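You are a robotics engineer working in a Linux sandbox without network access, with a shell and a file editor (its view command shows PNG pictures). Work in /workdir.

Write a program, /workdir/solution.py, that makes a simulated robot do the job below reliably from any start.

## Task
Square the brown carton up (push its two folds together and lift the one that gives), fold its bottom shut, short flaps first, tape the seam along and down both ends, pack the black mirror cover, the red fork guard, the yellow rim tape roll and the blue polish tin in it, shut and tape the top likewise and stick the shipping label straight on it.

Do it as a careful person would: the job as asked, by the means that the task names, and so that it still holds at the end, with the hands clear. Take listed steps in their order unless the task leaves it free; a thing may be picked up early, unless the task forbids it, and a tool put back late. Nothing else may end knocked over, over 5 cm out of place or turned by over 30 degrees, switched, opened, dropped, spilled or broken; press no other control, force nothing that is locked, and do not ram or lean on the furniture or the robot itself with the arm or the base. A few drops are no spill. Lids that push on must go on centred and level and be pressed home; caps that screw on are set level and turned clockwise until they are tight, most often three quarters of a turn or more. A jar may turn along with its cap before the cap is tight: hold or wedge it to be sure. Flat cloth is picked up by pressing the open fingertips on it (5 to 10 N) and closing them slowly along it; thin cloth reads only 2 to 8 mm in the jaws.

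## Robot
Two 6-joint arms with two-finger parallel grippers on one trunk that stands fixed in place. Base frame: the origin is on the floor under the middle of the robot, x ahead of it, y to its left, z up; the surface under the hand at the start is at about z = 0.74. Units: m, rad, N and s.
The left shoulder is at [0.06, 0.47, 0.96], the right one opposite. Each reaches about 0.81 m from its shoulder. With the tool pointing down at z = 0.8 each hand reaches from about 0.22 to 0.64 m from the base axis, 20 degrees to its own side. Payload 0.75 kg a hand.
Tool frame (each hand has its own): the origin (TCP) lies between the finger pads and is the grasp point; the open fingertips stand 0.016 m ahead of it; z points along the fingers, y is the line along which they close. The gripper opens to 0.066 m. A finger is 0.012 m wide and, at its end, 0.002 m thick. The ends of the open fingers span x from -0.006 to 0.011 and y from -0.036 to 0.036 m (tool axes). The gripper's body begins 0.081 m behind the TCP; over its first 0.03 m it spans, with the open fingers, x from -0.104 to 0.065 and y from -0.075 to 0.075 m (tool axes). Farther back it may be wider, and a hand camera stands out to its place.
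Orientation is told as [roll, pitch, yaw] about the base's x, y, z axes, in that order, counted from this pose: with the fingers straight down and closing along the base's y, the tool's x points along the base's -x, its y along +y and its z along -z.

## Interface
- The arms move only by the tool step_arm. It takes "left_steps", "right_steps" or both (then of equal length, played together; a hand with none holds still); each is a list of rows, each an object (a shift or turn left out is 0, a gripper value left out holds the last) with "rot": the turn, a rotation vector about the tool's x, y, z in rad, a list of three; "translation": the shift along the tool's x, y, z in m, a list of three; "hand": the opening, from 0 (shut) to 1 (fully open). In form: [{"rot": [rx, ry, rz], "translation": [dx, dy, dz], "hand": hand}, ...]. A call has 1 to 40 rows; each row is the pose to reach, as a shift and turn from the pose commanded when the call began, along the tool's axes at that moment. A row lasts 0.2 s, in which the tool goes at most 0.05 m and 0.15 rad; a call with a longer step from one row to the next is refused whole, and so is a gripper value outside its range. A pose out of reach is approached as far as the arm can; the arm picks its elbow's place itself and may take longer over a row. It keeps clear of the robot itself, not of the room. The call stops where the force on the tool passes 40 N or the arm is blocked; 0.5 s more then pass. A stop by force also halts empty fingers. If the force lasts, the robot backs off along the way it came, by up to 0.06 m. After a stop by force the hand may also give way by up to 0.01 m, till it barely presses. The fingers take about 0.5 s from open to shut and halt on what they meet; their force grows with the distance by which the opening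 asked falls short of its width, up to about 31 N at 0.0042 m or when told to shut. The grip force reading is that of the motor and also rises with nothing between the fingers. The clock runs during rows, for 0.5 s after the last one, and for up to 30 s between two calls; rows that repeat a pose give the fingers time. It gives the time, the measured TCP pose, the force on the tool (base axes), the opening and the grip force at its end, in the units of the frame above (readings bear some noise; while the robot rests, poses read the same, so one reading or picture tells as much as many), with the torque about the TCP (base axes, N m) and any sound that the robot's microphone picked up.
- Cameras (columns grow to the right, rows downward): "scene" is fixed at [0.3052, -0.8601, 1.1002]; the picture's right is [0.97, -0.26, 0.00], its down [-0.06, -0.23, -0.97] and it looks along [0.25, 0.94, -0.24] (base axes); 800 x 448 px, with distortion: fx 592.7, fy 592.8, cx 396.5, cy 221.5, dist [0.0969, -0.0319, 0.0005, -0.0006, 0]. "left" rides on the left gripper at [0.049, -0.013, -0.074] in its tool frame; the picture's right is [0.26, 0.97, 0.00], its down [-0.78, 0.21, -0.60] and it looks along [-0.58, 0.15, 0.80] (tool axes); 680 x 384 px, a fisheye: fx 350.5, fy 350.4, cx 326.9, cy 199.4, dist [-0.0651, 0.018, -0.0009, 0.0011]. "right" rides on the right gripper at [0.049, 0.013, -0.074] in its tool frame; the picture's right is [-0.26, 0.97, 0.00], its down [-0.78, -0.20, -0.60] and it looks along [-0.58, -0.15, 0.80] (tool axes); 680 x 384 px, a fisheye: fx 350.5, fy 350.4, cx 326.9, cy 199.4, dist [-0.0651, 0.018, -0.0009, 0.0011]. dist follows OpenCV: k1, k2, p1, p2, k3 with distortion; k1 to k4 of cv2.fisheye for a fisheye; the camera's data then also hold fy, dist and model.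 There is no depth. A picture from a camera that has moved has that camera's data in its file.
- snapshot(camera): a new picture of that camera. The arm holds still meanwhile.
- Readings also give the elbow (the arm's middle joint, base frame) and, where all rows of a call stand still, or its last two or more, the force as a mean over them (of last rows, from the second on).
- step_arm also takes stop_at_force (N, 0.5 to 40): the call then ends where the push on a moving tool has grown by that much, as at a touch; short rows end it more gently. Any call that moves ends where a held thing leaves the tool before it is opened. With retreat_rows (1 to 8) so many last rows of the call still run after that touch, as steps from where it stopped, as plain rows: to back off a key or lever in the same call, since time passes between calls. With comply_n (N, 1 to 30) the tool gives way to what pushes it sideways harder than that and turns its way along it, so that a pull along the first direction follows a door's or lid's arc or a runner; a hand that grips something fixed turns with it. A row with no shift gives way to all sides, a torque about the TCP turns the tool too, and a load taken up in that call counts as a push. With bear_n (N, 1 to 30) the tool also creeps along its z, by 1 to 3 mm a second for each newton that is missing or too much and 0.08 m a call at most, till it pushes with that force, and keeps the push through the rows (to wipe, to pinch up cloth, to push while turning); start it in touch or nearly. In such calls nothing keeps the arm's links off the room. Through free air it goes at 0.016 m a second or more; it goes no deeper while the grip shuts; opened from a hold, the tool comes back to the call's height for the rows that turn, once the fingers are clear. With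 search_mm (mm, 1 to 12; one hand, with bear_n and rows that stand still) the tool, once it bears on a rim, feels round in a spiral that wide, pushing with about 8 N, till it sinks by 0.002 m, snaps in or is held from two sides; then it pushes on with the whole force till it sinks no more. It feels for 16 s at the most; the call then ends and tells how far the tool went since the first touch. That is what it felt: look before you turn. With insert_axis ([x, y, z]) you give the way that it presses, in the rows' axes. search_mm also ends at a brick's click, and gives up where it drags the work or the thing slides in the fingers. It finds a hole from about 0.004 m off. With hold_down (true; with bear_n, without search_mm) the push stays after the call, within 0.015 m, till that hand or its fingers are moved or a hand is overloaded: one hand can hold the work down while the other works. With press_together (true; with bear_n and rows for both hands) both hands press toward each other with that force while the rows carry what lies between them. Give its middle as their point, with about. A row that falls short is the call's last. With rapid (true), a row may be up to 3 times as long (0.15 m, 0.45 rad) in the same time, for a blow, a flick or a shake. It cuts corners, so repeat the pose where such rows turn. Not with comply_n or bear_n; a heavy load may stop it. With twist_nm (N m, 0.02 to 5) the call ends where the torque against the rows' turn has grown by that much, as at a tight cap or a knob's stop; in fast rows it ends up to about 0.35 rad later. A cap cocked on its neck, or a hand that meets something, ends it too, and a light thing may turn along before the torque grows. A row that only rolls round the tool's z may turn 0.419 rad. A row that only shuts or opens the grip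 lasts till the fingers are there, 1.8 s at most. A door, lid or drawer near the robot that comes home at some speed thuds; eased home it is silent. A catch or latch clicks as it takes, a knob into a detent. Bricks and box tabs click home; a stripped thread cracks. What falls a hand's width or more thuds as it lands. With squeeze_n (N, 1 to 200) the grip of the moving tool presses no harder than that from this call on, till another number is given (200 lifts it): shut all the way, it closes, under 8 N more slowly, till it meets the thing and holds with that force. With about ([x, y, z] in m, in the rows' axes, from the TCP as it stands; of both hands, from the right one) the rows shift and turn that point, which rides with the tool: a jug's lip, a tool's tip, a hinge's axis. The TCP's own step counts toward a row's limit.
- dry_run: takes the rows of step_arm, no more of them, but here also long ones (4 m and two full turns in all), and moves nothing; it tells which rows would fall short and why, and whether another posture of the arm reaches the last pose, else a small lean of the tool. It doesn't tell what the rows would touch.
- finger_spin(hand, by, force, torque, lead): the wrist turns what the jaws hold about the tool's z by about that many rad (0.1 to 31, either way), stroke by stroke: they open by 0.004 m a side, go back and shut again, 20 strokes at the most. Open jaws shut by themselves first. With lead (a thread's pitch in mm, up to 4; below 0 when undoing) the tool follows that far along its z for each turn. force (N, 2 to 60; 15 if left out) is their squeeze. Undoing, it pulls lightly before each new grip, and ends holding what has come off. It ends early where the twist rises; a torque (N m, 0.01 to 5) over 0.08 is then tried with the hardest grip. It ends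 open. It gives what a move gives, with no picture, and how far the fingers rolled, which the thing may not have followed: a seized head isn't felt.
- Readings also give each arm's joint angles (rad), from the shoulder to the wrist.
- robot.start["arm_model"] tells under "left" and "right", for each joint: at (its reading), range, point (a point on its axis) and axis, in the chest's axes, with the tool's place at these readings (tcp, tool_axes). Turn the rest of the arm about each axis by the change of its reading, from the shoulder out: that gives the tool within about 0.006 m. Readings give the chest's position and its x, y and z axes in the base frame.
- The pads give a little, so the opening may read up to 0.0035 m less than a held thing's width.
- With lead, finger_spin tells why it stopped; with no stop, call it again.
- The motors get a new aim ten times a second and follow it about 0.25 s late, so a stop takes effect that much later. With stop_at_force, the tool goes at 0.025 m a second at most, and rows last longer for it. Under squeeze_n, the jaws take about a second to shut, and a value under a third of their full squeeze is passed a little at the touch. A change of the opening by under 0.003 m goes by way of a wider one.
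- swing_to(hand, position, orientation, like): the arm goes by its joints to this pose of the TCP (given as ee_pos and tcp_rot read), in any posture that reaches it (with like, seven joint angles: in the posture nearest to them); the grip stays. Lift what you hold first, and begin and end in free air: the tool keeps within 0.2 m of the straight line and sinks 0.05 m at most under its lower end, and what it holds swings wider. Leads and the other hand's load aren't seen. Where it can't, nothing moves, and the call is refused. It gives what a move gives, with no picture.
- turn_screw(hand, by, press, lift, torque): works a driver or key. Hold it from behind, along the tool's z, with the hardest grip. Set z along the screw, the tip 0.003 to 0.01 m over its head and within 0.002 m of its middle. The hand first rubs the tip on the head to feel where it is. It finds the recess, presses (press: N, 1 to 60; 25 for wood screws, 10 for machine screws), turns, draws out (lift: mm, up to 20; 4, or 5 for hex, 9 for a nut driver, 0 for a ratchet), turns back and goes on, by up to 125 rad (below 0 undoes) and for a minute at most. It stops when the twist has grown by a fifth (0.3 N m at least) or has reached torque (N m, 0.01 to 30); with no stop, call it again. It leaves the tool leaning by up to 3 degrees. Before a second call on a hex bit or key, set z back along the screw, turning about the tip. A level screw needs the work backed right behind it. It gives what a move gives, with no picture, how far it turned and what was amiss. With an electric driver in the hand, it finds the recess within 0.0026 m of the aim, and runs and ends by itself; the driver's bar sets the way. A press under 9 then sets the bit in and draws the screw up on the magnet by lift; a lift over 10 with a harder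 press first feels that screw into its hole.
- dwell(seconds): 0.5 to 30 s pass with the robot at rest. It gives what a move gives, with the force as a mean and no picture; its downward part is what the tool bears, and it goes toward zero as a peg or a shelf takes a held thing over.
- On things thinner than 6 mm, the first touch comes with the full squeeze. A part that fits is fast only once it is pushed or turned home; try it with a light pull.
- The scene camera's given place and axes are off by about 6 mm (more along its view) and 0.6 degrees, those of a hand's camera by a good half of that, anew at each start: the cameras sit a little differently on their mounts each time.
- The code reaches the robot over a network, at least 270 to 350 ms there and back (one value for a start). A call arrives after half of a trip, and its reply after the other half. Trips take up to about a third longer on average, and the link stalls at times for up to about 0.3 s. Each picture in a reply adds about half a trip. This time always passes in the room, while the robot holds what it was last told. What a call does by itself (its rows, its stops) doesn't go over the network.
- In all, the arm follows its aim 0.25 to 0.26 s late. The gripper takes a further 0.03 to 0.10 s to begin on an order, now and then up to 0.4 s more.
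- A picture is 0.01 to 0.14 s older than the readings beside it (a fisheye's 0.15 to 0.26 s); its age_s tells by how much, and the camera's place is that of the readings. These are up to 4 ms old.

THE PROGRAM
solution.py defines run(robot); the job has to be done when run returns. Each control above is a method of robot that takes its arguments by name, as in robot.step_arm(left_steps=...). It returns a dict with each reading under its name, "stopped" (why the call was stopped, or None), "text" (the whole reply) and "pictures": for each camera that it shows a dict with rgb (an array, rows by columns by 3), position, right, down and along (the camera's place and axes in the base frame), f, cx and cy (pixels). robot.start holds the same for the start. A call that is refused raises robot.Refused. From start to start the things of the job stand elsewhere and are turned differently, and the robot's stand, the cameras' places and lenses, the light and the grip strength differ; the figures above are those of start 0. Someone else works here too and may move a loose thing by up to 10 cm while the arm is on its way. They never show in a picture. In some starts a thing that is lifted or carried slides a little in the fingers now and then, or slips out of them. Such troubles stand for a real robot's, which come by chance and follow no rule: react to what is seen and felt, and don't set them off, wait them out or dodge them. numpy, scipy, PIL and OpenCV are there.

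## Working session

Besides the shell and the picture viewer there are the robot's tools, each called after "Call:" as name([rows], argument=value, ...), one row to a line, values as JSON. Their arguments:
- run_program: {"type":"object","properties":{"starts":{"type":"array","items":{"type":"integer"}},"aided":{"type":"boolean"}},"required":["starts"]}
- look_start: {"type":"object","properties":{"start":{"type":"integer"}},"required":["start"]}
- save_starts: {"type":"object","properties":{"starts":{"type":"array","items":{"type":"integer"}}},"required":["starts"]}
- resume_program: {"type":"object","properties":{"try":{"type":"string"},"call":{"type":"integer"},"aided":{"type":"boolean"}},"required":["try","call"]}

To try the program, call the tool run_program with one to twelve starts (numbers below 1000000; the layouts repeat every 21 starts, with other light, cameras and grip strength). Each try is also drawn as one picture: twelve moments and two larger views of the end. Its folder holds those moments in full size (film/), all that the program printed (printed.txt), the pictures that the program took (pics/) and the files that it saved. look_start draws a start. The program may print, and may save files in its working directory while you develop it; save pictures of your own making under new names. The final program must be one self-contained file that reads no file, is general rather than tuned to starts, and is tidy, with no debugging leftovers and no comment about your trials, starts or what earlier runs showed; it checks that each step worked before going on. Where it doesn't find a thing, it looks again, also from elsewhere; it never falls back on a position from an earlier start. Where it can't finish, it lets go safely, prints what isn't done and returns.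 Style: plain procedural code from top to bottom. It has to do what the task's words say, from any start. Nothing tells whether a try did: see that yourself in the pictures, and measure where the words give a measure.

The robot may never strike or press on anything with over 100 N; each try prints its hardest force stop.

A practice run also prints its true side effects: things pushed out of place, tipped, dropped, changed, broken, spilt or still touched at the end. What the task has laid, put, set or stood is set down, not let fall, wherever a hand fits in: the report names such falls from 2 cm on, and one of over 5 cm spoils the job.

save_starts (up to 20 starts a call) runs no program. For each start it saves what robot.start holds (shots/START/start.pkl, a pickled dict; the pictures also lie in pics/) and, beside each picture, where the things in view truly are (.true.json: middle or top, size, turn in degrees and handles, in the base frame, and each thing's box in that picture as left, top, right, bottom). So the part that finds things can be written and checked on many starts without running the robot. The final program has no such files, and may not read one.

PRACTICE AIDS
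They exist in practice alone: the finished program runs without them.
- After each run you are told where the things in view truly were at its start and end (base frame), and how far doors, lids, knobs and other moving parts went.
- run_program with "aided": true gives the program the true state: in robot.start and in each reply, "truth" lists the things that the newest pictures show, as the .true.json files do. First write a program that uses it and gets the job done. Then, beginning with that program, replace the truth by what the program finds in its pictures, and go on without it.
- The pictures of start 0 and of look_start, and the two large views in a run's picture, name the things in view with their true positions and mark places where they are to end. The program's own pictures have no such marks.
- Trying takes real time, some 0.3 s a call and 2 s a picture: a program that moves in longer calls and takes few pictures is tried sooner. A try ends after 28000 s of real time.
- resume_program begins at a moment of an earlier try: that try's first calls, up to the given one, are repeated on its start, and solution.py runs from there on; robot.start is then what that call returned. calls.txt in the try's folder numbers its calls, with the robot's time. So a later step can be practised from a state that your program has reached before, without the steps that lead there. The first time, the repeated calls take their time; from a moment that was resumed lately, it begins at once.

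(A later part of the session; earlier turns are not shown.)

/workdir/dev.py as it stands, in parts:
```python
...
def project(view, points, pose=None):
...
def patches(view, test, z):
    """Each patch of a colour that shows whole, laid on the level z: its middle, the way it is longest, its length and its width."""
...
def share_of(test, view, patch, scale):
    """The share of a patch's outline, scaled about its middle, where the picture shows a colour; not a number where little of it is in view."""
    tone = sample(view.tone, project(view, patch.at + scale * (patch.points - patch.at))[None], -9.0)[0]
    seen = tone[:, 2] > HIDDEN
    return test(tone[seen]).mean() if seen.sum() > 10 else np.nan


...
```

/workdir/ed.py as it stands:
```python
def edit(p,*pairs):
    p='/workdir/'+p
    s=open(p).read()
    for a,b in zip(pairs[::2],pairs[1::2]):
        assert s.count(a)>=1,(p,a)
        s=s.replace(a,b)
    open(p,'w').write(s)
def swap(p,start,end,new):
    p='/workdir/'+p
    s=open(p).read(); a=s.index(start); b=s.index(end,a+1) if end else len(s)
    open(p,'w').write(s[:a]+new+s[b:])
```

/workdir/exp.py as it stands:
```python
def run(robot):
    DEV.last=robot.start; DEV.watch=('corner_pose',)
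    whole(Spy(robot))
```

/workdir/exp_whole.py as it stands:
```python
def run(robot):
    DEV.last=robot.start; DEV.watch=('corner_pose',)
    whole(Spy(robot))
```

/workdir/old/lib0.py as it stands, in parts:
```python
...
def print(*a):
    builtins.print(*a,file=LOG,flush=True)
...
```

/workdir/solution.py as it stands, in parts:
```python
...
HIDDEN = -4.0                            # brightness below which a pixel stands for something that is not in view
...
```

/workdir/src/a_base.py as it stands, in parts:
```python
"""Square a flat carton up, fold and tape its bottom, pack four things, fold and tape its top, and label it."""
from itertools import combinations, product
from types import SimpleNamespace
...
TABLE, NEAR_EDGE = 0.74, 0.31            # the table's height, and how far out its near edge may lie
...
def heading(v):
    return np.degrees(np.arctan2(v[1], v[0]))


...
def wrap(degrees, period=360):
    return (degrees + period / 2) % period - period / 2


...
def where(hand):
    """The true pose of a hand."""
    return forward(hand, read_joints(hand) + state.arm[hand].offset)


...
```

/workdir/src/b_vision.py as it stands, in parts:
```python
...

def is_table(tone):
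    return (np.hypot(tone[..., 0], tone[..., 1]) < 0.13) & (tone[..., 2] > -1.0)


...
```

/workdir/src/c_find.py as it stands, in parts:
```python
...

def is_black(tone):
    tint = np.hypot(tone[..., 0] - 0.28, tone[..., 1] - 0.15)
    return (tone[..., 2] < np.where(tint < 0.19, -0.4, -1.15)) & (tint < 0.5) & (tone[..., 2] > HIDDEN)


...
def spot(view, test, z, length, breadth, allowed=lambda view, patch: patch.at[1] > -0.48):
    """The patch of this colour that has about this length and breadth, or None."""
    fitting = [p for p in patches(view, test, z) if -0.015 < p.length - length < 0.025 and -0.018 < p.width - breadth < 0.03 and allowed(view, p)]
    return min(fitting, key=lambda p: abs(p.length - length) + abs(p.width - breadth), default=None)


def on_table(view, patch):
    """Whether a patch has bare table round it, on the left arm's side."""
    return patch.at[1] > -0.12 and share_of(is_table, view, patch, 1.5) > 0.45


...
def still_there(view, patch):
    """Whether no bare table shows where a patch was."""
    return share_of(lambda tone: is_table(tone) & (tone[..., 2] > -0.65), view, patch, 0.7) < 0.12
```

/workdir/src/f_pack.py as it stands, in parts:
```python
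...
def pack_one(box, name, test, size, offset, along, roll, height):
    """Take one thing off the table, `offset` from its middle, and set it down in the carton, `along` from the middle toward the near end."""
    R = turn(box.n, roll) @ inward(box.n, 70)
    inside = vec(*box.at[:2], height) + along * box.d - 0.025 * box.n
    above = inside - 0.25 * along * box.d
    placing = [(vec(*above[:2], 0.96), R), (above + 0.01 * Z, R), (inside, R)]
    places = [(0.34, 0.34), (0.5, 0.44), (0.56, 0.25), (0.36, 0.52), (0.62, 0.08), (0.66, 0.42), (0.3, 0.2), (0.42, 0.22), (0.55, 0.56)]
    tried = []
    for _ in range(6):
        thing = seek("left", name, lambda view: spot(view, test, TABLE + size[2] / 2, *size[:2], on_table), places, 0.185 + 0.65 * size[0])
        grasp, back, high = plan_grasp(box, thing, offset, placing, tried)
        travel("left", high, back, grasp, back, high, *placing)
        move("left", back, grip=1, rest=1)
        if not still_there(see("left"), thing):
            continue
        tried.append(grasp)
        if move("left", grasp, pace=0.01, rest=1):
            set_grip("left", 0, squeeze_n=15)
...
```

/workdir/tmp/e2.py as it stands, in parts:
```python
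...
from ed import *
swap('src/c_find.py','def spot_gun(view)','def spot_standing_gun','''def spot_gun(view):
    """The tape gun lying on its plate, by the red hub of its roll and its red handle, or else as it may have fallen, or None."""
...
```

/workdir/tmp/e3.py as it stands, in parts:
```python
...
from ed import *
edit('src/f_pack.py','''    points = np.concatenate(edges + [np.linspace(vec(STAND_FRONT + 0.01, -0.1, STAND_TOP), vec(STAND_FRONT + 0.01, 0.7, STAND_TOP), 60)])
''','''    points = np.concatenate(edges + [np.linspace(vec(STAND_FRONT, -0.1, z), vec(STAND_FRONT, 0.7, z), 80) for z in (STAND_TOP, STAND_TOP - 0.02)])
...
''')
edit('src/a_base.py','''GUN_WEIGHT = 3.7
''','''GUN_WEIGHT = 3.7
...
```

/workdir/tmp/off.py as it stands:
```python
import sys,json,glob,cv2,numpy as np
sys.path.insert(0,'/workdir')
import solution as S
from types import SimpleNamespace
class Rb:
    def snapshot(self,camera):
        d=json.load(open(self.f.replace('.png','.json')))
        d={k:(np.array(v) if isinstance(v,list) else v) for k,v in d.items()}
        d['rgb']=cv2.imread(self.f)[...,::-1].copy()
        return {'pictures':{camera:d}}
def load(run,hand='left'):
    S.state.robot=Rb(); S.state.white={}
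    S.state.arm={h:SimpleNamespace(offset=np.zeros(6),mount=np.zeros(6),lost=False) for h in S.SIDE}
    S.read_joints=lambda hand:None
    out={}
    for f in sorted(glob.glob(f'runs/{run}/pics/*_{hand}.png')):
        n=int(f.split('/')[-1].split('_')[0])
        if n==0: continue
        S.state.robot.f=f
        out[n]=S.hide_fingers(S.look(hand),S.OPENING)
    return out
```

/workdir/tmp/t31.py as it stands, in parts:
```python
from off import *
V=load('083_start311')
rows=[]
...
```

View /workdir/tmp/m.png

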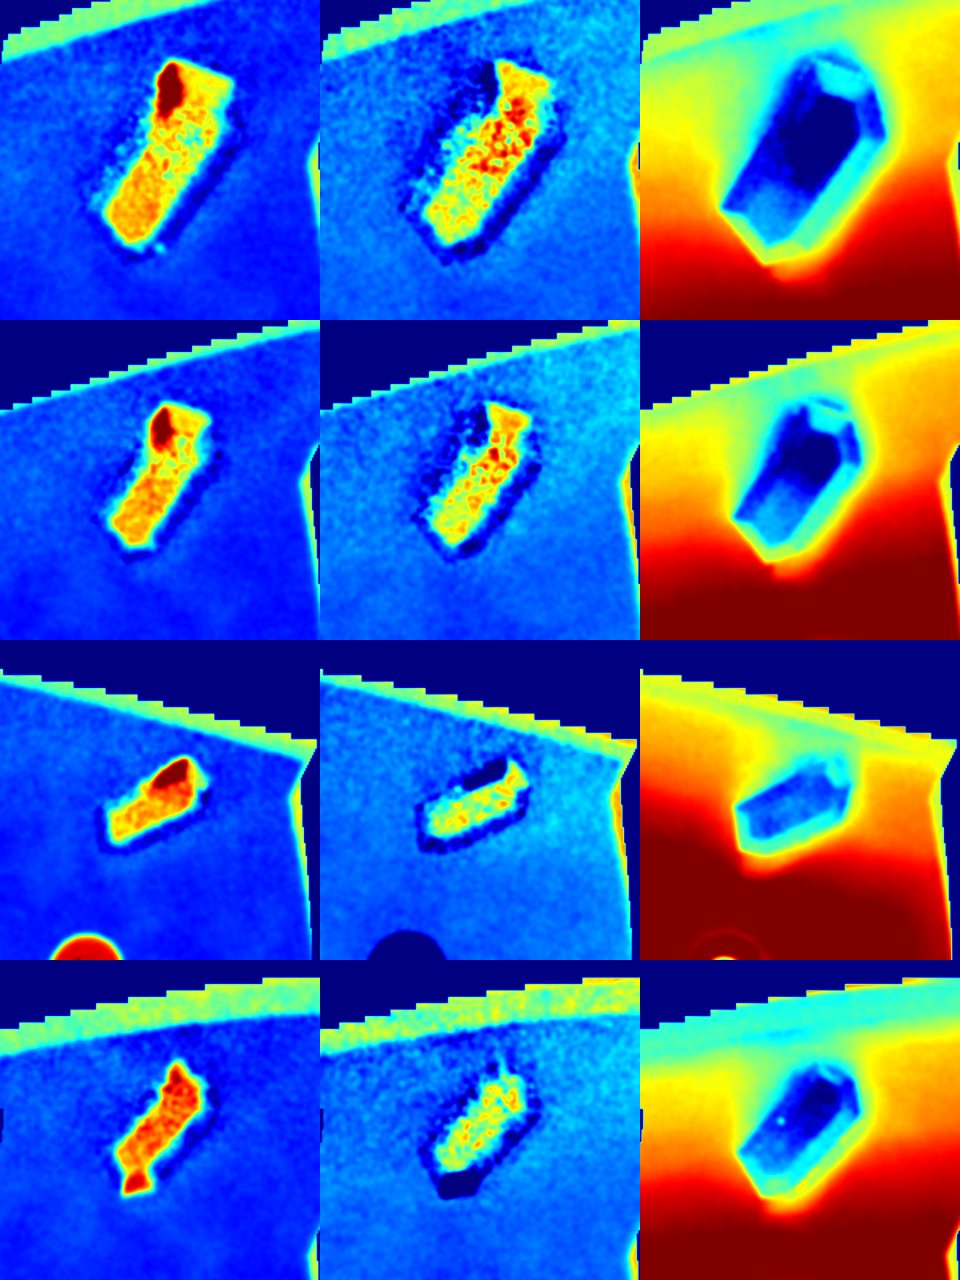

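```bash
cd /workdir && cat > tmp/t32.py <<'E'
from off import *
def black(shade):
    def f(tone):
        tint=np.hypot(tone[...,0]-0.28,tone[...,1]-0.15)
        return (tone[...,2]<np.where(tint<0.19,-0.4,shade))&(tint<0.65)&(tone[...,2]>-4)
    return f
green=lambda t:(np.hypot(t[...,0],t[...,1])<0.13)&(t[...,2]>-4)
V=load('083_start311')
for n in (283,298,301,304,307,310,317,320,323,326,329,332,335,338,342,345,348):
    v=V[n]
    for sh in (-1.15,-1.35,-1.55,-1.75):
        print(n,sh,[(p.at[:2].round(3).tolist(),round(S.wrap(S.heading(p.along),180)),round(p.length,3),round(p.width,3),round(float(S.share_of(S.is_table,v,p,1.5)),2),round(float(S.share_of(green,v,p,1.5)),2)) for p in S.patches(v,black(sh),0.755) if p.length>0.06 and p.width>0.02])
E
python3 tmp/t32.py
```

```text
283 -1.15 [([0.251, 0.338], -60, 0.094, 0.059, 0.88, 0.98)]
283 -1.35 [([0.25, 0.338], -64, 0.09, 0.051, 0.75, 0.99)]
283 -1.55 [([0.251, 0.337], -64, 0.087, 0.049, 0.69, 1.0)]
283 -1.75 [([0.251, 0.337], -59, 0.088, 0.042, 0.66, 1.0)]
298 -1.15 []
298 -1.35 []
298 -1.55 [([0.233, 0.345], -57, 0.09, 0.058, 0.51, 0.92)]
298 -1.75 [([0.233, 0.345], -59, 0.088, 0.051, 0.47, 1.0)]
301 -1.15 []
301 -1.35 []
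301 -1.55 [([0.232, 0.344], -55, 0.091, 0.056, 0.51, 0.99)]
301 -1.75 [([0.232, 0.342], -59, 0.087, 0.05, 0.46, 1.0)]
304 -1.15 []
304 -1.35 []
304 -1.55 []
304 -1.75 []
307 -1.15 []
307 -1.35 [([0.24, 0.339], -52, 0.097, 0.058, 0.68, 0.91)]
307 -1.55 [([0.239, 0.338], -60, 0.087, 0.05, 0.5, 1.0)]
307 -1.75 [([0.241, 0.341], -54, 0.083, 0.041, 0.45, 1.0)]
310 -1.15 []
310 -1.35 []
310 -1.55 [([0.239, 0.344], -52, 0.088, 0.052, 0.65, 1.0)]
310 -1.75 [([0.236, 0.343], -61, 0.085, 0.047, 0.41, 0.94)]
317 -1.15 [([0.264, 0.352], -21, 0.109, 0.073, 0.68, 0.72)]
317 -1.35 [([0.267, 0.349], -48, 0.096, 0.054, 0.62, 0.87)]
317 -1.55 [([0.27, 0.352], -51, 0.093, 0.045, 0.69, 0.92)]
317 -1.75 [([0.269, 0.352], -53, 0.087, 0.044, 0.68, 0.94)]
320 -1.15 []
320 -1.35 [([0.236, 0.349], -36, 0.096, 0.06, 0.6, 0.85)]
320 -1.55 [([0.231, 0.345], -59, 0.09, 0.054, 0.53, 1.0)]
320 -1.75 [([0.233, 0.345], -58, 0.088, 0.05, 0.52, 1.0)]
323 -1.15 []
323 -1.35 []
323 -1.55 [([0.231, 0.343], -58, 0.093, 0.056, 0.57, 0.97)]
323 -1.75 [([0.232, 0.342], -58, 0.09, 0.051, 0.47, 1.0)]
326 -1.15 []
326 -1.35 []
326 -1.55 []
326 -1.75 []
329 -1.15 []
329 -1.35 []
329 -1.55 [([0.239, 0.341], -53, 0.091, 0.054, 0.58, 1.0)]
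329 -1.75 [([0.24, 0.34], -52, 0.085, 0.049, 0.44, 1.0)]
332 -1.15 []
332 -1.35 [([0.243, 0.353], -51, 0.103, 0.059, 0.75, 0.98)]
332 -1.55 [([0.245, 0.356], -46, 0.095, 0.048, 0.57, 0.98)]
332 -1.75 [([0.245, 0.356], -47, 0.092, 0.046, 0.57, 1.0)]
335 -1.15 []
335 -1.35 []
335 -1.55 [([0.299, -0.031], -6, 0.249, 0.117, 0.14, 0.14)]
335 -1.75 [([0.3, -0.03], -6, 0.245, 0.115, 0.12, 0.12)]
338 -1.15 [([0.267, 0.371], 22, 0.09, 0.088, 0.51, 0.55)]
338 -1.35 [([0.276, 0.374], -44, 0.098, 0.058, 0.55, 0.61)]
338 -1.55 [([0.276, 0.374], -45, 0.097, 0.056, 0.54, 0.6)]
338 -1.75 [([0.275, 0.373], -45, 0.096, 0.054, 0.55, 0.61)]
342 -1.15 []
342 -1.35 []
342 -1.55 [([0.239, 0.335], -42, 0.09, 0.05, 0.46, 1.0)]
342 -1.75 [([0.237, 0.334], -51, 0.083, 0.049, 0.52, 0.95)]
345 -1.15 []
345 -1.35 []
345 -1.55 []
345 -1.75 []
348 -1.15 []
348 -1.35 []
348 -1.55 []
348 -1.75 []
```

```bash
cd /workdir && python3 - <<'E'
from ed import edit
edit('src/a_base.py','from itertools import','from functools import partial\nfrom itertools import')
edit('src/b_vision.py','''def is_table(tone):
    return (np.hypot(tone[..., 0], tone[..., 1]) < 0.13) & (tone[..., 2] > -1.0)''','''def is_table(tone, shade=-1.0):
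    """Green that is brighter than `shade`."""
    return (np.hypot(tone[..., 0], tone[..., 1]) < 0.13) & (tone[..., 2] > shade)''')
edit('src/c_find.py','''def is_black(tone):
    tint = np.hypot(tone[..., 0] - 0.28, tone[..., 1] - 0.15)
    return (tone[..., 2] < np.where(tint < 0.19, -0.4, -1.15))''','''def is_black(tone, shade=-1.15):
    """Black, or darker than `shade` where it mirrors a colour."""
    tint = np.hypot(tone[..., 0] - 0.28, tone[..., 1] - 0.15)
    return (tone[..., 2] < np.where(tint < 0.19, -0.4, shade))''',
'''share_of(is_table, view, patch, 1.5) > 0.45
''','''share_of(partial(is_table, shade=-1.3), view, patch, 1.5) > 0.45


def spot_good(view, test, size):
    """One of the things to pack, lying on the table, or None. A black one is told from deep shadows by being darker still."""
    tests = [partial(is_black, shade=shade) for shade in (-1.15, -1.55, -1.75, -1.35, -2.0)] if test is is_black else [test]
    return next(filter(None, (spot(view, test, TABLE + size[2] / 2, *size[:2], on_table) for test in tests)), None)
''',
'''lambda tone: is_table(tone) & (tone[..., 2] > -0.65)''','''partial(is_table, shade=-0.65)''')
edit('src/f_pack.py','''lambda view: spot(view, test, TABLE + size[2] / 2, *size[:2], on_table)''','''partial(spot_good, test=test, size=size)''')
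E
cat src/[a-y]*.py > solution.py; cat src/z_dev.py | head -90; cat > tmp/t33.py <<'E'
from off import *
import re
for run in sorted(glob.glob('runs/083_*')):
    V=load(run.split('/')[1])
    out=[]
    for n,v in V.items():
        a=S.spot(v,S.is_black,0.755,0.102,0.049,lambda view,patch:patch.at[1] > -0.12 and S.share_of(S.is_table, view, patch, 1.5) > 0.45)
        b=S.spot_good(v,S.is_black,(0.102,0.049,0.03))
        if b: out.append(f"{n}{'' if a else '*'}:{b.at[0]:.2f},{b.at[1]:.2f}")
    print(run,' '.join(out))
E
python3 tmp/t33.py
```

```text
# ================= DEV ONLY
import builtins, pickle, time
np.set_printoptions(precision=3, suppress=True, linewidth=170)
LOG = open('log.txt', 'w') if __name__ != 'dev' else None
def log(*a):
    builtins.print(*a, file=LOG, flush=True)
DEV = SimpleNamespace(n=0, verbose=True, pics=[], servo=[])
class Spy:
    def __init__(self, robot): self.r = robot; self.start = robot.start; self.Refused = robot.Refused
    def __getattr__(self, name):
        def call(**kw):
            try: r = getattr(self.r, name)(**kw)
            except self.Refused as e:
                log('   !! #%d refused'%(BASE+DEV.n), name, str(e)[:300], np.round(kw.get('like',0),2)); raise
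            DEV.n += 1; DEV.last = r
            keep={k:v for k,v in vars(state).items() if k not in ('robot','reply') and not k.startswith('view')}
            pickle.dump(keep,open('state_%d.pkl'%(BASE+DEV.n),'wb'))
            extra = [l for l in r['text'].split('\n') if not l.startswith(('t:', 'left_', 'right_', 'chest', 'left joints', 'right joints', 'taken', 'stops so far'))]
            if getattr(DEV,'quiet',0): extra=[l for l in extra if not l.startswith('heard')]
            if extra and name != 'snapshot': log('   !! #%d' % (BASE+DEV.n), extra)
            return r
        return call
def truth(r=None):
    return {t['name'].replace('brown carton ', ''): t for t in (r or DEV.last).get('truth', [])}
def show(tag='', what=('wall', 'flap', 'carton', 'gun'), hands='lr'):
    out = []
    for n, t in sorted(truth().items()):
        if not any(w in n for w in what) or "leaflet" in n: continue
        if 'now' in t: out.append('%s %d' % (''.join(w[0] for w in n.split()).upper(), t['now']))
        else: out.append('%s %s y%d t%s' % (n.split()[-1], t.get('centre', t.get('top')), t['yaw'], t.get('tilt')))
    hs = []
    for h in SIDE:
        if h[0] in hands: hs.append('%s e%s F%s w%.0f' % (h[0].upper(), ((where(h)[0] - aim(h)[0]) * 1000).round(0).astype(int), np.round(state.reply[h + '_ft_force']).astype(int), width(h) * 1000))
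    log('#%d %s' % (BASE+DEV.n, tag), ' '.join(hs), '|', ', '.join(out))
def snap(c='scene'):
    return state.robot.snapshot(camera=c)
def set_cal(cal):
    for h in SIDE:
        a = state.arm[h]; a.offset, a.mount = np.radians(cal[h][:6]), np.array(cal[h][6:]) / 1000; a.target = a.target + a.offset
def get_cal():
    return {h: np.r_[np.degrees(state.arm[h].offset), state.arm[h].mount * 1000].round(2).tolist() for h in SIDE}

_play=play
def play(c,g,o):
    r=_play(c,g,o)
    if r:
        for h in c:
            a=state.arm[h]; DEV.servo.append((h,read_joints(h),inverse(h,a.command,a.target),a.way.copy(),np.r_[state.reply[h+'_ft_force'],state.reply[h+'_moment']]))
        pickle.dump(DEV.servo,open('servo.pkl','wb'))
    return r
_look=look
def look(hand):
    v=_look(hand); DEV.pics.append(dict(n=DEV.n,hand=hand,pose=v.pose,joints=v.joints,lens={k:x for k,x in v.lens.items()},truth=DEV.last.get('truth',[]),white=state.white[hand],hands={h:where(h) for h in SIDE},widths={h:width(h) for h in SIDE}))
    pickle.dump(DEV.pics[-1],open('view%03d.pkl'%DEV.n,'wb'))
    return v
def load_view(f):
    d=pickle.load(open(f,'rb')); v=SimpleNamespace(**d)
    v.rgb = cv2.GaussianBlur(v.lens["rgb"].astype(np.float32), (0, 0), 0.8)
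    logs = np.log(cv2.GaussianBlur(v.rgb, (0, 0), 0.9) + 4)
    v.tone = (np.dstack([logs[..., 0] - logs[..., 1], logs[..., 2] - logs[..., 1], logs[..., 1]])-v.white).astype(np.float32)
    v.T={t['name'].replace('brown carton ', ''): t for t in v.truth}
    return v
def cs(d): return np.cos(np.radians(d)),np.sin(np.radians(d))
def theta():
    T=truth()
    for n in ('right wall','left wall'):
        if n in T: return T[n]['now']
    return 180-T['back wall']['now'] if 'back wall' in T else -1
def tips(opening):
    return np.array([[x,s*(0.033*opening+t),0.016] for x in(-0.001,0.0094) for s in(1,-1) for t in (0,0.002)])
def onfloor(point,R,p,opening):
    """point above p, lowest fingertip corner at p's height"""
    pose=placed(point,R,p); low=(tips(opening)@R.T)[:,2].min()+pose[0][2]
    return pose[0]+Z*(p[2]-low),R

SAVED=None; BASE=0
def resume(robot):
    begin(Spy(robot)); DEV.last=robot.start
    if SAVED: vars(state).update(pickle.loads(SAVED))
    else: set_cal(CAL[3][0])
def compliance(hand,q=None):
    q=state.arm[hand].target if q is None else q
    p=forward(hand,q)[0]; J=np.array([forward(hand,q+1e-5*e)[0]-p for e in np.eye(6)]).T/1e-5
    return J@np.diag(1/STIFFNESS)@J.T
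runs/083_start302 5:0.33,0.34 8:0.34,0.35 18:0.36,0.36 21:0.36,0.36 281:0.34,0.34
runs/083_start303 5:0.29,0.25 8:0.29,0.24 21:0.30,0.24 284:0.27,0.25
runs/083_start304 5:0.61,0.31 64:0.61,0.30 94:0.62,0.30 116:0.62,0.30 130:0.62,0.30 151:0.62,0.30 168:0.62,0.30 186:0.62,0.30 236:0.62,0.30 260:0.62,0.30 279:0.62,0.30 284:0.61,0.31
runs/083_start305 5:0.54,0.33 63:0.53,0.34 93:0.53,0.33 115:0.53,0.33 129:0.53,0.33 150:0.53,0.33 167:0.53,0.33 185:0.53,0.33 236:0.53,0.33 284:0.55,0.34
runs/083_start306 8:0.31,0.25 21:0.30,0.24 284:0.31,0.25
runs/083_start307 8:0.53,0.55 266:0.52,0.55
runs/083_start308 5:0.42,0.32 63:0.43,0.32 94*:0.43,0.32 116*:0.43,0.32 281:0.42,0.33
runs/083_start309 279:0.26,0.30
runs/083_start310 5:0.31,0.37 8:0.32,0.35 306:0.30,0.36
runs/083_start311 5:0.27,0.34 18:0.28,0.33 21:0.27,0.32 150*:0.23,-0.01 239*:0.23,-0.01 278*:0.23,-0.01 283:0.25,0.34 298*:0.23,0.35 301*:0.23,0.34 307*:0.24,0.34 310*:0.24,0.34 317:0.26,0.35 320*:0.23,0.34 323*:0.23,0.34 329*:0.24,0.34 332*:0.25,0.36 338*:0.28,0.37 342*:0.24,0.34
runs/083_start312 5:0.45,0.31 8:0.45,0.30 64:0.44,0.31 94:0.44,0.31 116:0.44,0.31 130*:0.44,0.31 168*:0.44,0.31 186*:0.44,0.31 260:0.44,0.31 279:0.44,0.31 284:0.45,0.31
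runs/083_start313 5:0.34,0.35 8:0.34,0.33 18:0.33,0.32 21:0.33,0.32
```

```bash
cd /workdir && cat > tmp/t34.py <<'E'
from off import *
from functools import partial
ims=[]
for run in sorted(glob.glob('runs/083_*'))+sorted(glob.glob('runs/077_*')):
    V=load(run.split('/')[1])
    out=[]
    for n,v in V.items():
        b=S.spot_good(v,S.is_black,(0.102,0.049,0.03))
        if b:
            g=S.share_of(partial(S.is_table,shade=-4),v,b,0.3)
            out.append(f"{n}:{b.at[0]:.2f},{b.at[1]:.2f}/{g:.1f}")
            if b.at[1]<0.1 and len(ims)<6:
                im=np.clip(v.rgb*2,0,255).astype(np.uint8)[...,::-1].copy()
                cv2.polylines(im,[S.project(v,b.points).astype(np.int32)],True,(0,0,255)); ims.append(im)
    print(run,' '.join(out))
while len(ims)%2: ims.append(ims[0]*0)
cv2.imwrite('tmp/m.png',np.vstack([np.hstack(ims[i:i+2]) for i in range(0,len(ims),2)]))
E
python3 tmp/t34.py
```

```text
runs/083_start302 5:0.33,0.34/0.0 8:0.34,0.35/0.0 18:0.36,0.36/0.0 21:0.36,0.36/0.0 281:0.34,0.34/0.0
runs/083_start303 5:0.29,0.25/0.0 8:0.29,0.24/0.0 21:0.30,0.24/0.0 284:0.27,0.25/0.0
runs/083_start304 5:0.61,0.31/0.0 64:0.61,0.30/0.0 94:0.62,0.30/0.0 116:0.62,0.30/0.0 130:0.62,0.30/0.0 151:0.62,0.30/0.0 168:0.62,0.30/0.0 186:0.62,0.30/0.0 236:0.62,0.30/0.0 260:0.62,0.30/0.0 279:0.62,0.30/0.0 284:0.61,0.31/0.0
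runs/083_start305 5:0.54,0.33/0.0 63:0.53,0.34/0.0 93:0.53,0.33/0.0 115:0.53,0.33/0.0 129:0.53,0.33/0.0 150:0.53,0.33/0.0 167:0.53,0.33/0.0 185:0.53,0.33/0.0 236:0.53,0.33/0.0 284:0.55,0.34/0.0
runs/083_start306 8:0.31,0.25/0.0 21:0.30,0.24/0.0 284:0.31,0.25/0.0
runs/083_start307 8:0.53,0.55/0.0 266:0.52,0.55/0.0
runs/083_start308 5:0.42,0.32/0.0 63:0.43,0.32/0.0 94:0.43,0.32/0.0 116:0.43,0.32/0.0 281:0.42,0.33/0.0
runs/083_start309 279:0.26,0.30/0.0
runs/083_start310 5:0.31,0.37/0.0 8:0.32,0.35/0.0 306:0.30,0.36/0.0
runs/083_start311 5:0.27,0.34/0.0 18:0.28,0.33/0.0 21:0.27,0.32/0.0 150:0.23,-0.01/1.0 239:0.23,-0.01/1.0 278:0.23,-0.01/1.0 283:0.25,0.34/0.0 298:0.23,0.35/0.1 301:0.23,0.34/0.0 307:0.24,0.34/0.0 310:0.24,0.34/0.0 317:0.26,0.35/0.0 320:0.23,0.34/0.0 323:0.23,0.34/0.1 329:0.24,0.34/0.0 332:0.25,0.36/0.0 338:0.28,0.37/0.0 342:0.24,0.34/0.0
runs/083_start312 5:0.45,0.31/0.0 8:0.45,0.30/0.0 64:0.44,0.31/0.0 94:0.44,0.31/0.0 116:0.44,0.31/0.0 130:0.44,0.31/0.0 168:0.44,0.31/0.0 186:0.44,0.31/0.0 260:0.44,0.31/0.0 279:0.44,0.31/0.0 284:0.45,0.31/0.0
runs/083_start313 5:0.34,0.35/0.0 8:0.34,0.33/0.0 18:0.33,0.32/0.0 21:0.33,0.32/0.0
runs/077_start105 5:0.64,0.28/0.0 61:0.65,0.27/0.0 79:0.65,0.27/0.0 96:0.65,0.27/0.0 125:0.66,0.27/0.0 149:0.66,0.27/0.0 163:0.65,0.26/0.0 183:0.65,0.27/0.0 200:0.65,0.26/0.0 216:0.65,0.26/0.0 262:0.65,0.26/0.0 286:0.65,0.27/0.0 305:0.65,0.27/0.0 310:0.64,0.31/0.0
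runs/077_start106 4:0.34,0.33/0.0 8:0.34,0.32/0.0 18:0.36,0.32/0.0 21:0.35,0.31/0.0 281:0.33,0.33/0.0
runs/077_start107 5:0.27,0.26/0.0 8:0.27,0.27/0.0 21:0.25,0.27/0.0 281:0.27,0.27/0.0
runs/077_start108 5:0.32,0.45/0.0 8:0.31,0.44/0.0 21:0.29,0.43/0.0 282:0.31,0.46/0.0
runs/077_start109 8:0.51,0.26/0.0 64:0.52,0.26/0.0 94:0.52,0.27/0.0 116:0.52,0.27/0.0 130:0.53,0.27/0.0 151:0.53,0.26/0.0 168:0.53,0.26/0.0 186:0.52,0.26/0.0 233:0.53,0.26/0.0 237:0.53,0.26/0.0 256:0.53,0.26/0.0 276:0.53,0.26/0.0 281:0.50,0.27/0.0
runs/077_start110 5:0.28,0.30/0.0 286:0.28,0.30/0.0
runs/077_start111 5:0.39,0.34/0.0 284:0.39,0.35/0.0
runs/077_start112 8:0.35,0.25/0.0 18:0.35,0.25/0.0 64:0.35,0.25/0.0 281:0.36,0.25/0.0
runs/077_start113 5:0.33,0.35/0.0 8:0.34,0.36/0.0 18:0.36,0.36/0.0 21:0.36,0.36/0.0
runs/077_start114 5:0.29,0.24/0.0 8:0.29,0.24/0.0 21:0.29,0.24/0.0 285:0.27,0.25/0.0 288:0.27,0.25/0.0
runs/077_start115 5:0.60,0.30/0.0 63:0.61,0.29/0.0 93:0.61,0.30/0.0 115:0.61,0.30/0.0 150:0.61,0.30/0.0 167:0.61,0.30/0.0 185:0.61,0.30/0.0 235:0.61,0.30/0.0 259:0.61,0.30/0.0 278:0.61,0.30/0.0 283:0.61,0.30/0.0
runs/077_start116 4:0.54,0.33/0.0 63:0.52,0.34/0.0 93:0.53,0.33/0.0 115:0.53,0.33/0.0 129:0.53,0.33/0.0 150:0.53,0.33/0.0 167:0.53,0.33/0.0 183:0.53,0.33/0.0 234:0.53,0.33/0.0 282:0.55,0.34/0.0
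```

View /workdir/tmp/m.png

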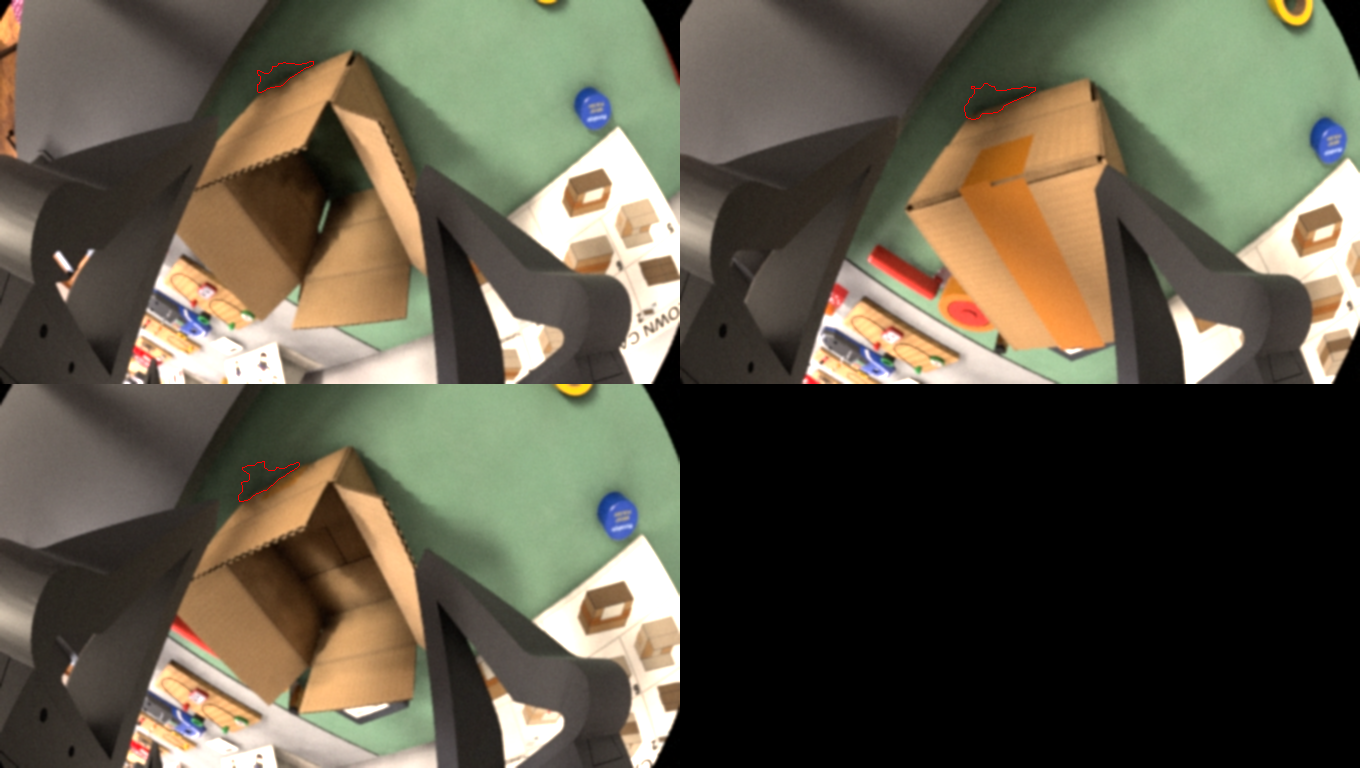

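```bash
cd /workdir && python3 - <<'E'
from ed import edit, swap
edit('src/c_find.py','''    tests = [partial(is_black, shade=shade) for shade in (-1.15, -1.55, -1.75, -1.35, -2.0)] if test is is_black else [test]
    return next(filter(None, (spot(view, test, TABLE + size[2] / 2, *size[:2], on_table) for test in tests)), None)
''','''    z = TABLE + size[2] / 2
    if test is not is_black:
        return spot(view, test, z, *size[:2], on_table)
    found = (spot(view, partial(is_black, shade=shade), z, *size[:2], on_table) for shade in (-1.15, -1.55, -1.75, -1.35, -2.0))
    return next((patch for patch in found if patch and share_of(partial(is_table, shade=HIDDEN), view, patch, 0.3) < 0.5), None)
''','A black one is told from deep shadows by being darker still.','A black one is darker than a shadow, and not green.')
E
cat src/[a-y]*.py > solution.py; python3 tmp/t33.py | grep -E "311|308"; cp exp_whole.py exp.py; ./mk; cat mk
```

```text
runs/083_start308 5:0.42,0.32 63:0.43,0.32 94*:0.43,0.32 116*:0.43,0.32 281:0.42,0.33
runs/083_start311 5:0.27,0.34 18:0.28,0.33 21:0.27,0.32 283:0.25,0.34 298*:0.23,0.35 301*:0.23,0.34 307*:0.24,0.34 310*:0.24,0.34 317:0.26,0.35 320*:0.23,0.34 323*:0.23,0.34 329*:0.24,0.34 332*:0.25,0.36 338*:0.28,0.37 342*:0.24,0.34
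#!/bin/bash
# ./mk [run call]
cd /workdir; cat src/[a-y]*.py src/z_dev.py > dev.py; cat dev.py trace.py exp.py > solution.py
if [ -n "$1" ]; then python3 - $1 $2 >> solution.py <<'PY'
import sys,glob
f=glob.glob('runs/%s/state_%s.pkl'%tuple(sys.argv[1:3]))
print('BASE=%s'%sys.argv[2])
if f: print('SAVED=%r'%open(f[0],'rb').read())
else: print('no saved state',file=sys.stderr)
PY
fi
python3 -m py_compile solution.py
```

Call:
run_program(starts=[311,302,304,310], aided=true)

```text
start 311: the program ran to its end; ended at 1021 s after 430 calls; force stops 0; side effects: none; picture: runs/084_start311/film.png
truly, at the start (base frame, m): brown carton middle [0.382, 0.117, 0.742], turned -75.0 degrees; black mirror cover middle [0.26, 0.344, 0.755], turned 123.0 degrees; brown carton inside top [0.339, 0.105, 0.818], turned -75.0 degrees; red fork guard middle [0.588, 0.49, 0.753], turned 174.0 degrees; yellow rim tape roll middle [0.381, 0.337, 0.75], turned -26.0 degrees; blue polish tin middle [0.569, 0.293, 0.754], turned -117.0 degrees; shipping label middle [0.537, -0.187, 0.815], turned -92.0 degrees; brown carton back bottom flap middle [0.337, -0.051, 0.751], turned to 0.0 degrees (shut 90.0, open 0.0); brown carton front bottom flap middle [0.297, 0.093, 0.742], turned to 0.0 degrees (shut 90.0, open 0.0); brown carton left bottom flap middle [0.293, 0.123, 0.748], turned to 0.0 degrees (shut 90.0, open 0.0); brown carton back wall middle [0.422, -0.027, 0.751], turned to 178.0 degrees (shut 90.0, open 0.0); brown carton left wall middle [0.374, 0.146, 0.748], turned to 2.0 degrees (shut 90.0, open 0.0); brown carton back top flap middle [0.508, -0.004, 0.751], turned to 0.0 degrees (shut 90.0, open 0.0); brown carton left top flap middle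 [0.456, 0.169, 0.748], turned to 0.0 degrees (shut 90.0, open 0.0); brown carton front top flap middle [0.468, 0.141, 0.742], turned to 0.0 degrees (shut 90.0, open 0.0); label feeder middle [0.563, -0.188, 0.777], turned -92.0 degrees
truly, at the end (base frame, m): brown carton middle [0.384, 0.035, 0.792], turned -23.0 degrees; shipping label middle [0.341, -0.065, 0.845], turned -114.0 degrees; red tape gun middle [0.39, -0.314, 0.769], turned 3.0 degrees; red tail lamp middle [0.391, -0.604, 0.76], turned -90.0 degrees; red tail lens middle [0.233, -0.615, 0.752], turned -90.0 degrees; red lamp lead middle [0.324, -0.658, 0.761]; lead board middle [0.417, -0.642, 0.749], turned -90.0 degrees; green lamp lead middle [0.454, -0.658, 0.761]; brown carton back wall middle [0.327, -0.107, 0.792], turned to 91.4 degrees (shut 90.0, open 0.0); green indicator lamp middle [0.521, -0.604, 0.76], turned -90.0 degrees; brown carton back top flap middle [0.342, -0.072, 0.843], turned to 90.3 degrees (shut 90.0, open 0.0); red plug middle [0.391, -0.709, 0.764], turned -90.0 degrees; orange indicator lens middle [0.233, -0.715, 0.754], turned -90.0 degrees; brown carton right top flap middle [0.418, -0.064, 0.839], turned to 90.0 degrees (shut 90.0, open 0.0); label feeder middle [0.564, -0.187, 0.777], turned -92.0 degrees
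truly, parts that move: brown carton back bottom flap turns from 90 (shut) to 0 (open) degrees: 0 at the start, -67.8 to 90.3 on the way, 90 at the end; brown carton front bottom flap turns from 90 (shut) to 0 (open) degrees: 0 at the start, -68.1 to 90.3 on the way, 90 at the end; brown carton left bottom flap turns from 90 (shut) to 0 (open) degrees: 0 at the start, 0 to 148.1 on the way, 89.7 at the end; brown carton back wall turns from 90 (shut) to 0 (open) degrees: 178 at the start, 46.4 to 178 on the way, 91.4 at the end; brown carton left wall turns from 90 (shut) to 0 (open) degrees: 2 at the start, 2 to 133.6 on the way, 88.6 at the end; brown carton back top flap turns from 90 (shut) to 0 (open) degrees: 0 at the start, -67.6 to 90.3 on the way, 90.3 at the end; brown carton left top flap turns from 90 (shut) to 0 (open) degrees: 0 at the start, 0 to 139.9 on the way, 90 at the end; brown carton front top flap turns from 90 (shut) to 0 (open) degrees: 0 at the start, -68.2 to 90.3 on the way, 90.3 at the end

start 302: the program ran to its end; ended at 1015 s after 425 calls; force stops 0; side effects: none; picture: runs/084_start302/film.png
truly, at the start (base frame, m): brown carton middle [0.49, 0.053, 0.742], turned -123.0 degrees; black mirror cover middle [0.343, 0.343, 0.755], turned -13.0 degrees; brown carton inside top [0.453, 0.077, 0.818], turned -123.0 degrees; red fork guard middle [0.377, 0.476, 0.753], turned -70.0 degrees; yellow rim tape roll middle [0.591, 0.287, 0.75], turned -38.0 degrees; blue polish tin middle [0.482, 0.354, 0.754], turned 43.0 degrees; shipping label middle [0.673, -0.221, 0.815], turned -116.0 degrees; brown carton back bottom flap middle [0.334, -0.024, 0.751], turned to 0.0 degrees (shut 90.0, open 0.0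); brown carton back wall middle [0.408, -0.072, 0.751], turned to 178.0 degrees (shut 90.0, open 0.0); brown carton back top flap middle [0.483, -0.121, 0.751], turned to 0.0 degrees (shut 90.0, open 0.0); brown carton front bottom flap middle [0.416, 0.102, 0.742], turned to 0.0 degrees (shut 90.0, open 0.0); brown carton left bottom flap middle [0.435, 0.125, 0.748], turned to 0.0 degrees (shut 90.0, open 0.0); brown carton left wall middle [0.507, 0.078, 0.748], turned to 2.0 degrees (shut 90.0, open 0.0); brown carton front top flap middle [0.564, 0.005, 0.742], turned to 0.0 degrees (shut 90.0, open 0.0); brown carton left top flap middle [0.578, 0.032, 0.748], turned to 0.0 degrees (shut 90.0, open 0.0); red tape gun middle [0.438, -0.335, 0.769], turned -5.0 degrees
truly, at the end (base frame, m): brown carton middle [0.378, 0.053, 0.792], turned -22.0 degrees; shipping label middle [0.334, -0.045, 0.845], turned -114.0 degrees; red tape gun middle [0.433, -0.334, 0.769], turned -5.0 degrees; red tail lens middle [0.283, -0.665, 0.752], turned -90.0 degrees; red tail lamp middle [0.441, -0.654, 0.76], turned -90.0 degrees; red lamp lead middle [0.374, -0.708, 0.761]; brown carton back wall middle [0.323, -0.091, 0.792], turned to 91.6 degrees (shut 90.0, open 0.0); brown carton back top flap middle [0.338, -0.055, 0.843], turned to 90.3 degrees (shut 90.0, open 0.0); lead board middle [0.467, -0.692, 0.749], turned -90.0 degrees; brown carton right top flap middle [0.414, -0.046, 0.839], turned to 90.0 degrees (shut 90.0, open 0.0); orange indicator lens middle [0.283, -0.765, 0.754], turned -90.0 degrees
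truly, parts that move: brown carton back bottom flap turns from 90 (shut) to 0 (open) degrees: 0 at the start, -67.6 to 90.3 on the way, 90 at the end; brown carton back wall turns from 90 (shut) to 0 (open) degrees: 178 at the start, 45 to 178 on the way, 91.6 at the end; brown carton back top flap turns from 90 (shut) to 0 (open) degrees: 0 at the start, -67.9 to 90.3 on the way, 90.3 at the end; brown carton front bottom flap turns from 90 (shut) to 0 (open) degrees: 0 at the start, -67.9 to 90.3 on the way, 90 at the end; brown carton left bottom flap turns from 90 (shut) to 0 (open) degrees: 0 at the start, 0 to 147.3 on the way, 89.7 at the end; brown carton left wall turns from 90 (shut) to 0 (open) degrees: 2 at the start, 2 to 135 on the way, 88.4 at the end; brown carton front top flap turns from 90 (shut) to 0 (open) degrees: 0 at the start, -68.8 to 90.3 on the way, 90.3 at the end; brown carton left top flap turns from 90 (shut) to 0 (open) degrees: 0 at the start, 0 to 140.9 on the way, 90 at the end

start 304: the program ran to its end; ended at 1102 s after 438 calls; force stops 0; side effects: none; picture: runs/084_start304/film.png
truly, at the start (base frame, m): brown carton middle [0.28, 0.09, 0.742], turned -92.0 degrees; black mirror cover middle [0.605, 0.302, 0.755], turned 92.0 degrees; brown carton inside top [0.236, 0.091, 0.818], turned -92.0 degrees; red fork guard middle [0.392, 0.352, 0.753], turned 111.0 degrees; yellow rim tape roll middle [0.509, 0.228, 0.75], turned 40.0 degrees; blue polish tin middle [0.557, 0.44, 0.754], turned -116.0 degrees; shipping label middle [0.561, -0.272, 0.815], turned -87.0 degrees; brown carton back wall middle [0.276, -0.06, 0.751], turned to 178.0 degrees (shut 90.0, open 0.0); brown carton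 back top flap middle [0.364, -0.063, 0.751], turned to 0.0 degrees (shut 90.0, open 0.0); brown carton back bottom flap middle [0.187, -0.057, 0.751], turned to 0.0 degrees (shut 90.0, open 0.0); brown carton left wall middle [0.281, 0.12, 0.748], turned to 2.0 degrees (shut 90.0, open 0.0); brown carton front top flap middle [0.369, 0.087, 0.742], turned to 0.0 degrees (shut 90.0, open 0.0); brown carton front bottom flap middle [0.191, 0.093, 0.742], turned to 0.0 degrees (shut 90.0, open 0.0); brown carton left top flap middle [0.366, 0.117, 0.748], turned to 0.0 degrees (shut 90.0, open 0.0); brown carton left bottom flap middle [0.196, 0.123, 0.748], turned to 0.0 degrees (shut 90.0, open 0.0); red tape gun middle [0.356, -0.287, 0.769], turned 7.0 degrees
truly, at the end (base frame, m): brown carton middle [0.38, 0.041, 0.792], turned -22.0 degrees; shipping label middle [0.336, -0.058, 0.845], turned -113.0 degrees; red tape gun middle [0.344, -0.288, 0.769], turned 7.0 degrees; red tail lamp middle [0.391, -0.654, 0.76], turned -90.0 degrees; red tail lens middle [0.233, -0.665, 0.752], turned -90.0 degrees; red lamp lead middle [0.324, -0.708, 0.761]; brown carton back wall middle [0.326, -0.103, 0.792], turned to 91.4 degrees (shut 90.0, open 0.0); brown carton back top flap middle [0.34, -0.067, 0.843], turned to 90.3 degrees (shut 90.0, open 0.0); lead board middle [0.417, -0.692, 0.749], turned -90.0 degrees; label feeder middle [0.589, -0.27, 0.777], turned -88.0 degrees; green indicator lamp middle [0.521, -0.654, 0.76], turned -90.0 degrees; green lamp lead middle [0.454, -0.708, 0.761]; brown carton right top flap middle [0.416, -0.057, 0.839], turned to 91.0 degrees (shut 90.0, open 0.0); red plug middle [0.391, -0.759, 0.764], turned -90.0 degrees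; orange indicator lens middle [0.233, -0.765, 0.754], turned -90.0 degrees
truly, parts that move: brown carton back wall turns from 90 (shut) to 0 (open) degrees: 178 at the start, 45.6 to 178 on the way, 91.4 at the end; brown carton back top flap turns from 90 (shut) to 0 (open) degrees: 0 at the start, -68.7 to 90.3 on the way, 90.3 at the end; brown carton back bottom flap turns from 90 (shut) to 0 (open) degrees: 0 at the start, -68.7 to 90.3 on the way, 90 at the end; brown carton left wall turns from 90 (shut) to 0 (open) degrees: 2 at the start, 2 to 134.4 on the way, 88.6 at the end; brown carton front top flap turns from 90 (shut) to 0 (open) degrees: 0 at the start, -69.4 to 90.3 on the way, 90.3 at the end; brown carton front bottom flap turns from 90 (shut) to 0 (open) degrees: 0 at the start, -69.4 to 90.4 on the way, 90 at the end; brown carton left top flap turns from 90 (shut) to 0 (open) degrees: 0 at the start, 0 to 140.2 on the way, 90 at the end; brown carton left bottom flap turns from 90 (shut) to 0 (open) degrees: 0 at the start, 0 to 150.3 on the way, 89.7 at the end

start 310: the program ran to its end; ended at 1098 s after 445 calls; force stops 0; side effects: none; picture: runs/084_start310/film.png
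truly, at the start (base frame, m): brown carton middle [0.353, 0.094, 0.742], turned -95.0 degrees; black mirror cover middle [0.299, 0.36, 0.755], turned -97.0 degrees; brown carton inside top [0.308, 0.098, 0.818], turned -95.0 degrees; red fork guard middle [0.463, 0.446, 0.753], turned -76.0 degrees; yellow rim tape roll middle [0.558, 0.063, 0.75], turned -164.0 degrees; blue polish tin middle [0.559, 0.338, 0.754], turned -55.0 degrees; shipping label middle [0.598, -0.276, 0.815], turned -96.0 degrees; brown carton back wall middle [0.339, -0.055, 0.751], turned to 178.0 degrees (shut 90.0, open 0.0); brown carton back top flap middle [0.427, -0.064, 0.751], turned to 0.0 degrees (shut 90.0, open 0.0); brown carton back bottom flap middle [0.25, -0.047, 0.751], turned to 0.0 degrees (shut 90.0, open 0.0); brown carton left wall middle [0.355, 0.124, 0.748], turned to 2.0 degrees (shut 90.0, open 0.0); brown carton front top flap middle [0.441, 0.086, 0.742], turned to 0.0 degrees (shut 90.0, open 0.0); brown carton front bottom flap middle [0.264, 0.102, 0.742], turned to 0.0 degrees (shut 90.0, open 0.0); brown carton left top flap middle [0.44, 0.116, 0.748], turned to 0.0 degrees (shut 90.0, open 0.0); brown carton left bottom flap middle [0.271, 0.132, 0.748], turned to 0.0 degrees (shut 90.0, open 0.0); red tape gun middle [0.409, -0.289, 0.769], turned 18.0 degrees
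truly, at the end (base frame, m): brown carton middle [0.391, 0.04, 0.792], turned -21.0 degrees; shipping label middle [0.348, -0.066, 0.845], turned -109.0 degrees; red tape gun middle [0.406, -0.295, 0.769], turned 14.0 degrees; red tail lens middle [0.283, -0.665, 0.752], turned -90.0 degrees; red tail lamp middle [0.441, -0.654, 0.76], turned -90.0 degrees; red lamp lead middle [0.375, -0.708, 0.761]; brown carton back wall middle [0.341, -0.105, 0.792], turned to 91.9 degrees (shut 90.0, open 0.0); brown carton back top flap middle [0.355, -0.07, 0.843], turned to 90.3 degrees (shut 90.0, open 0.0); lead board middle [0.467, -0.692, 0.749], turned -90.0 degrees; brown carton right top flap middle [0.43, -0.058, 0.838], turned to 91.5 degrees (shut 90.0, open 0.0); orange indicator lens middle [0.283, -0.765, 0.754], turned -90.0 degrees; green lamp lead middle [0.504, -0.708, 0.761]; label feeder middle [0.624, -0.279, 0.777], turned -96.0 degrees
truly, parts that move: brown carton back wall turns from 90 (shut) to 0 (open) degrees: 178 at the start, 46.2 to 178 on the way, 91.9 at the end; brown carton back top flap turns from 90 (shut) to 0 (open) degrees: 0 at the start, -69.5 to 90.3 on the way, 90.3 at the end; brown carton back bottom flap turns from 90 (shut) to 0 (open) degrees: 0 at the start, -68.5 to 90.3 on the way, 90 at the end; brown carton left wall turns from 90 (shut) to 0 (open) degrees: 2 at the start, 2 to 133.8 on the way, 88.1 at the end; brown carton front top flap turns from 90 (shut) to 0 (open) degrees: 0 at the start, -69.6 to 90.3 on the way, 90.3 at the end; brown carton front bottom flap turns from 90 (shut) to 0 (open) degrees: 0 at the start, -69.3 to 90.4 on the way, 90 at the end; brown carton left top flap turns from 90 (shut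) to 0 (open) degrees: 0 at the start, 0 to 141.8 on the way, 90 at the end; brown carton left bottom flap turns from 90 (shut) to 0 (open) degrees: 0 at the start, 0 to 151.6 on the way, 89.7 at the end
```

```bash
cd /workdir && ./sm 084 170 8; ls runs/083_start302; python3 - <<'E'
import difflib
def L(r): return [l.split() for l in open(f'runs/{r}/calls.txt') if l[0].isdigit()]
for s in (302,304,310):
    a,b=L(f'083_start{s}'),L(f'084_start{s}')
    for op in difflib.SequenceMatcher(None,[x[3] for x in a],[x[3] for x in b],autojunk=False).get_opcodes():
        if op[0]!='equal': print(s,op,a[op[1]][1],[x[3] for x in a[op[1]:op[2]]],[x[3] for x in b[op[3]:op[4]]])
    if s==302:
        ta=[float(x[1]) for x in a]
E
head -3 runs/083_start302/calls.txt; cat exp_whole.py
```

```text
== /workdir/runs/084_start302 425 calls
== /workdir/runs/084_start304 438 calls
== /workdir/runs/084_start310 445 calls
== /workdir/runs/084_start311 430 calls
calls.txt
film
film.png
pics
printed.txt
solution.py
302 ('insert', 417, 417, 417, 418) 994.3 [] ['step_arm']
304 ('delete', 266, 280, 266, 266) 637.1 ['swing_to', 'step_arm', 'snapshot', 'swing_to', 'step_arm', 'snapshot', 'swing_to', 'step_arm', 'snapshot', 'step_arm', 'step_arm', 'step_arm', 'step_arm', 'step_arm'] []
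310 ('insert', 94, 94, 94, 95) 179.1 [] ['step_arm']
310 ('insert', 95, 95, 96, 97) 180.6 [] ['step_arm']
1 1.2 s swing_to
2 3.6 s swing_to
3 5.5 s step_arm
def run(robot):
    DEV.last=robot.start; DEV.watch=('corner_pose',)
    whole(Spy(robot))
```

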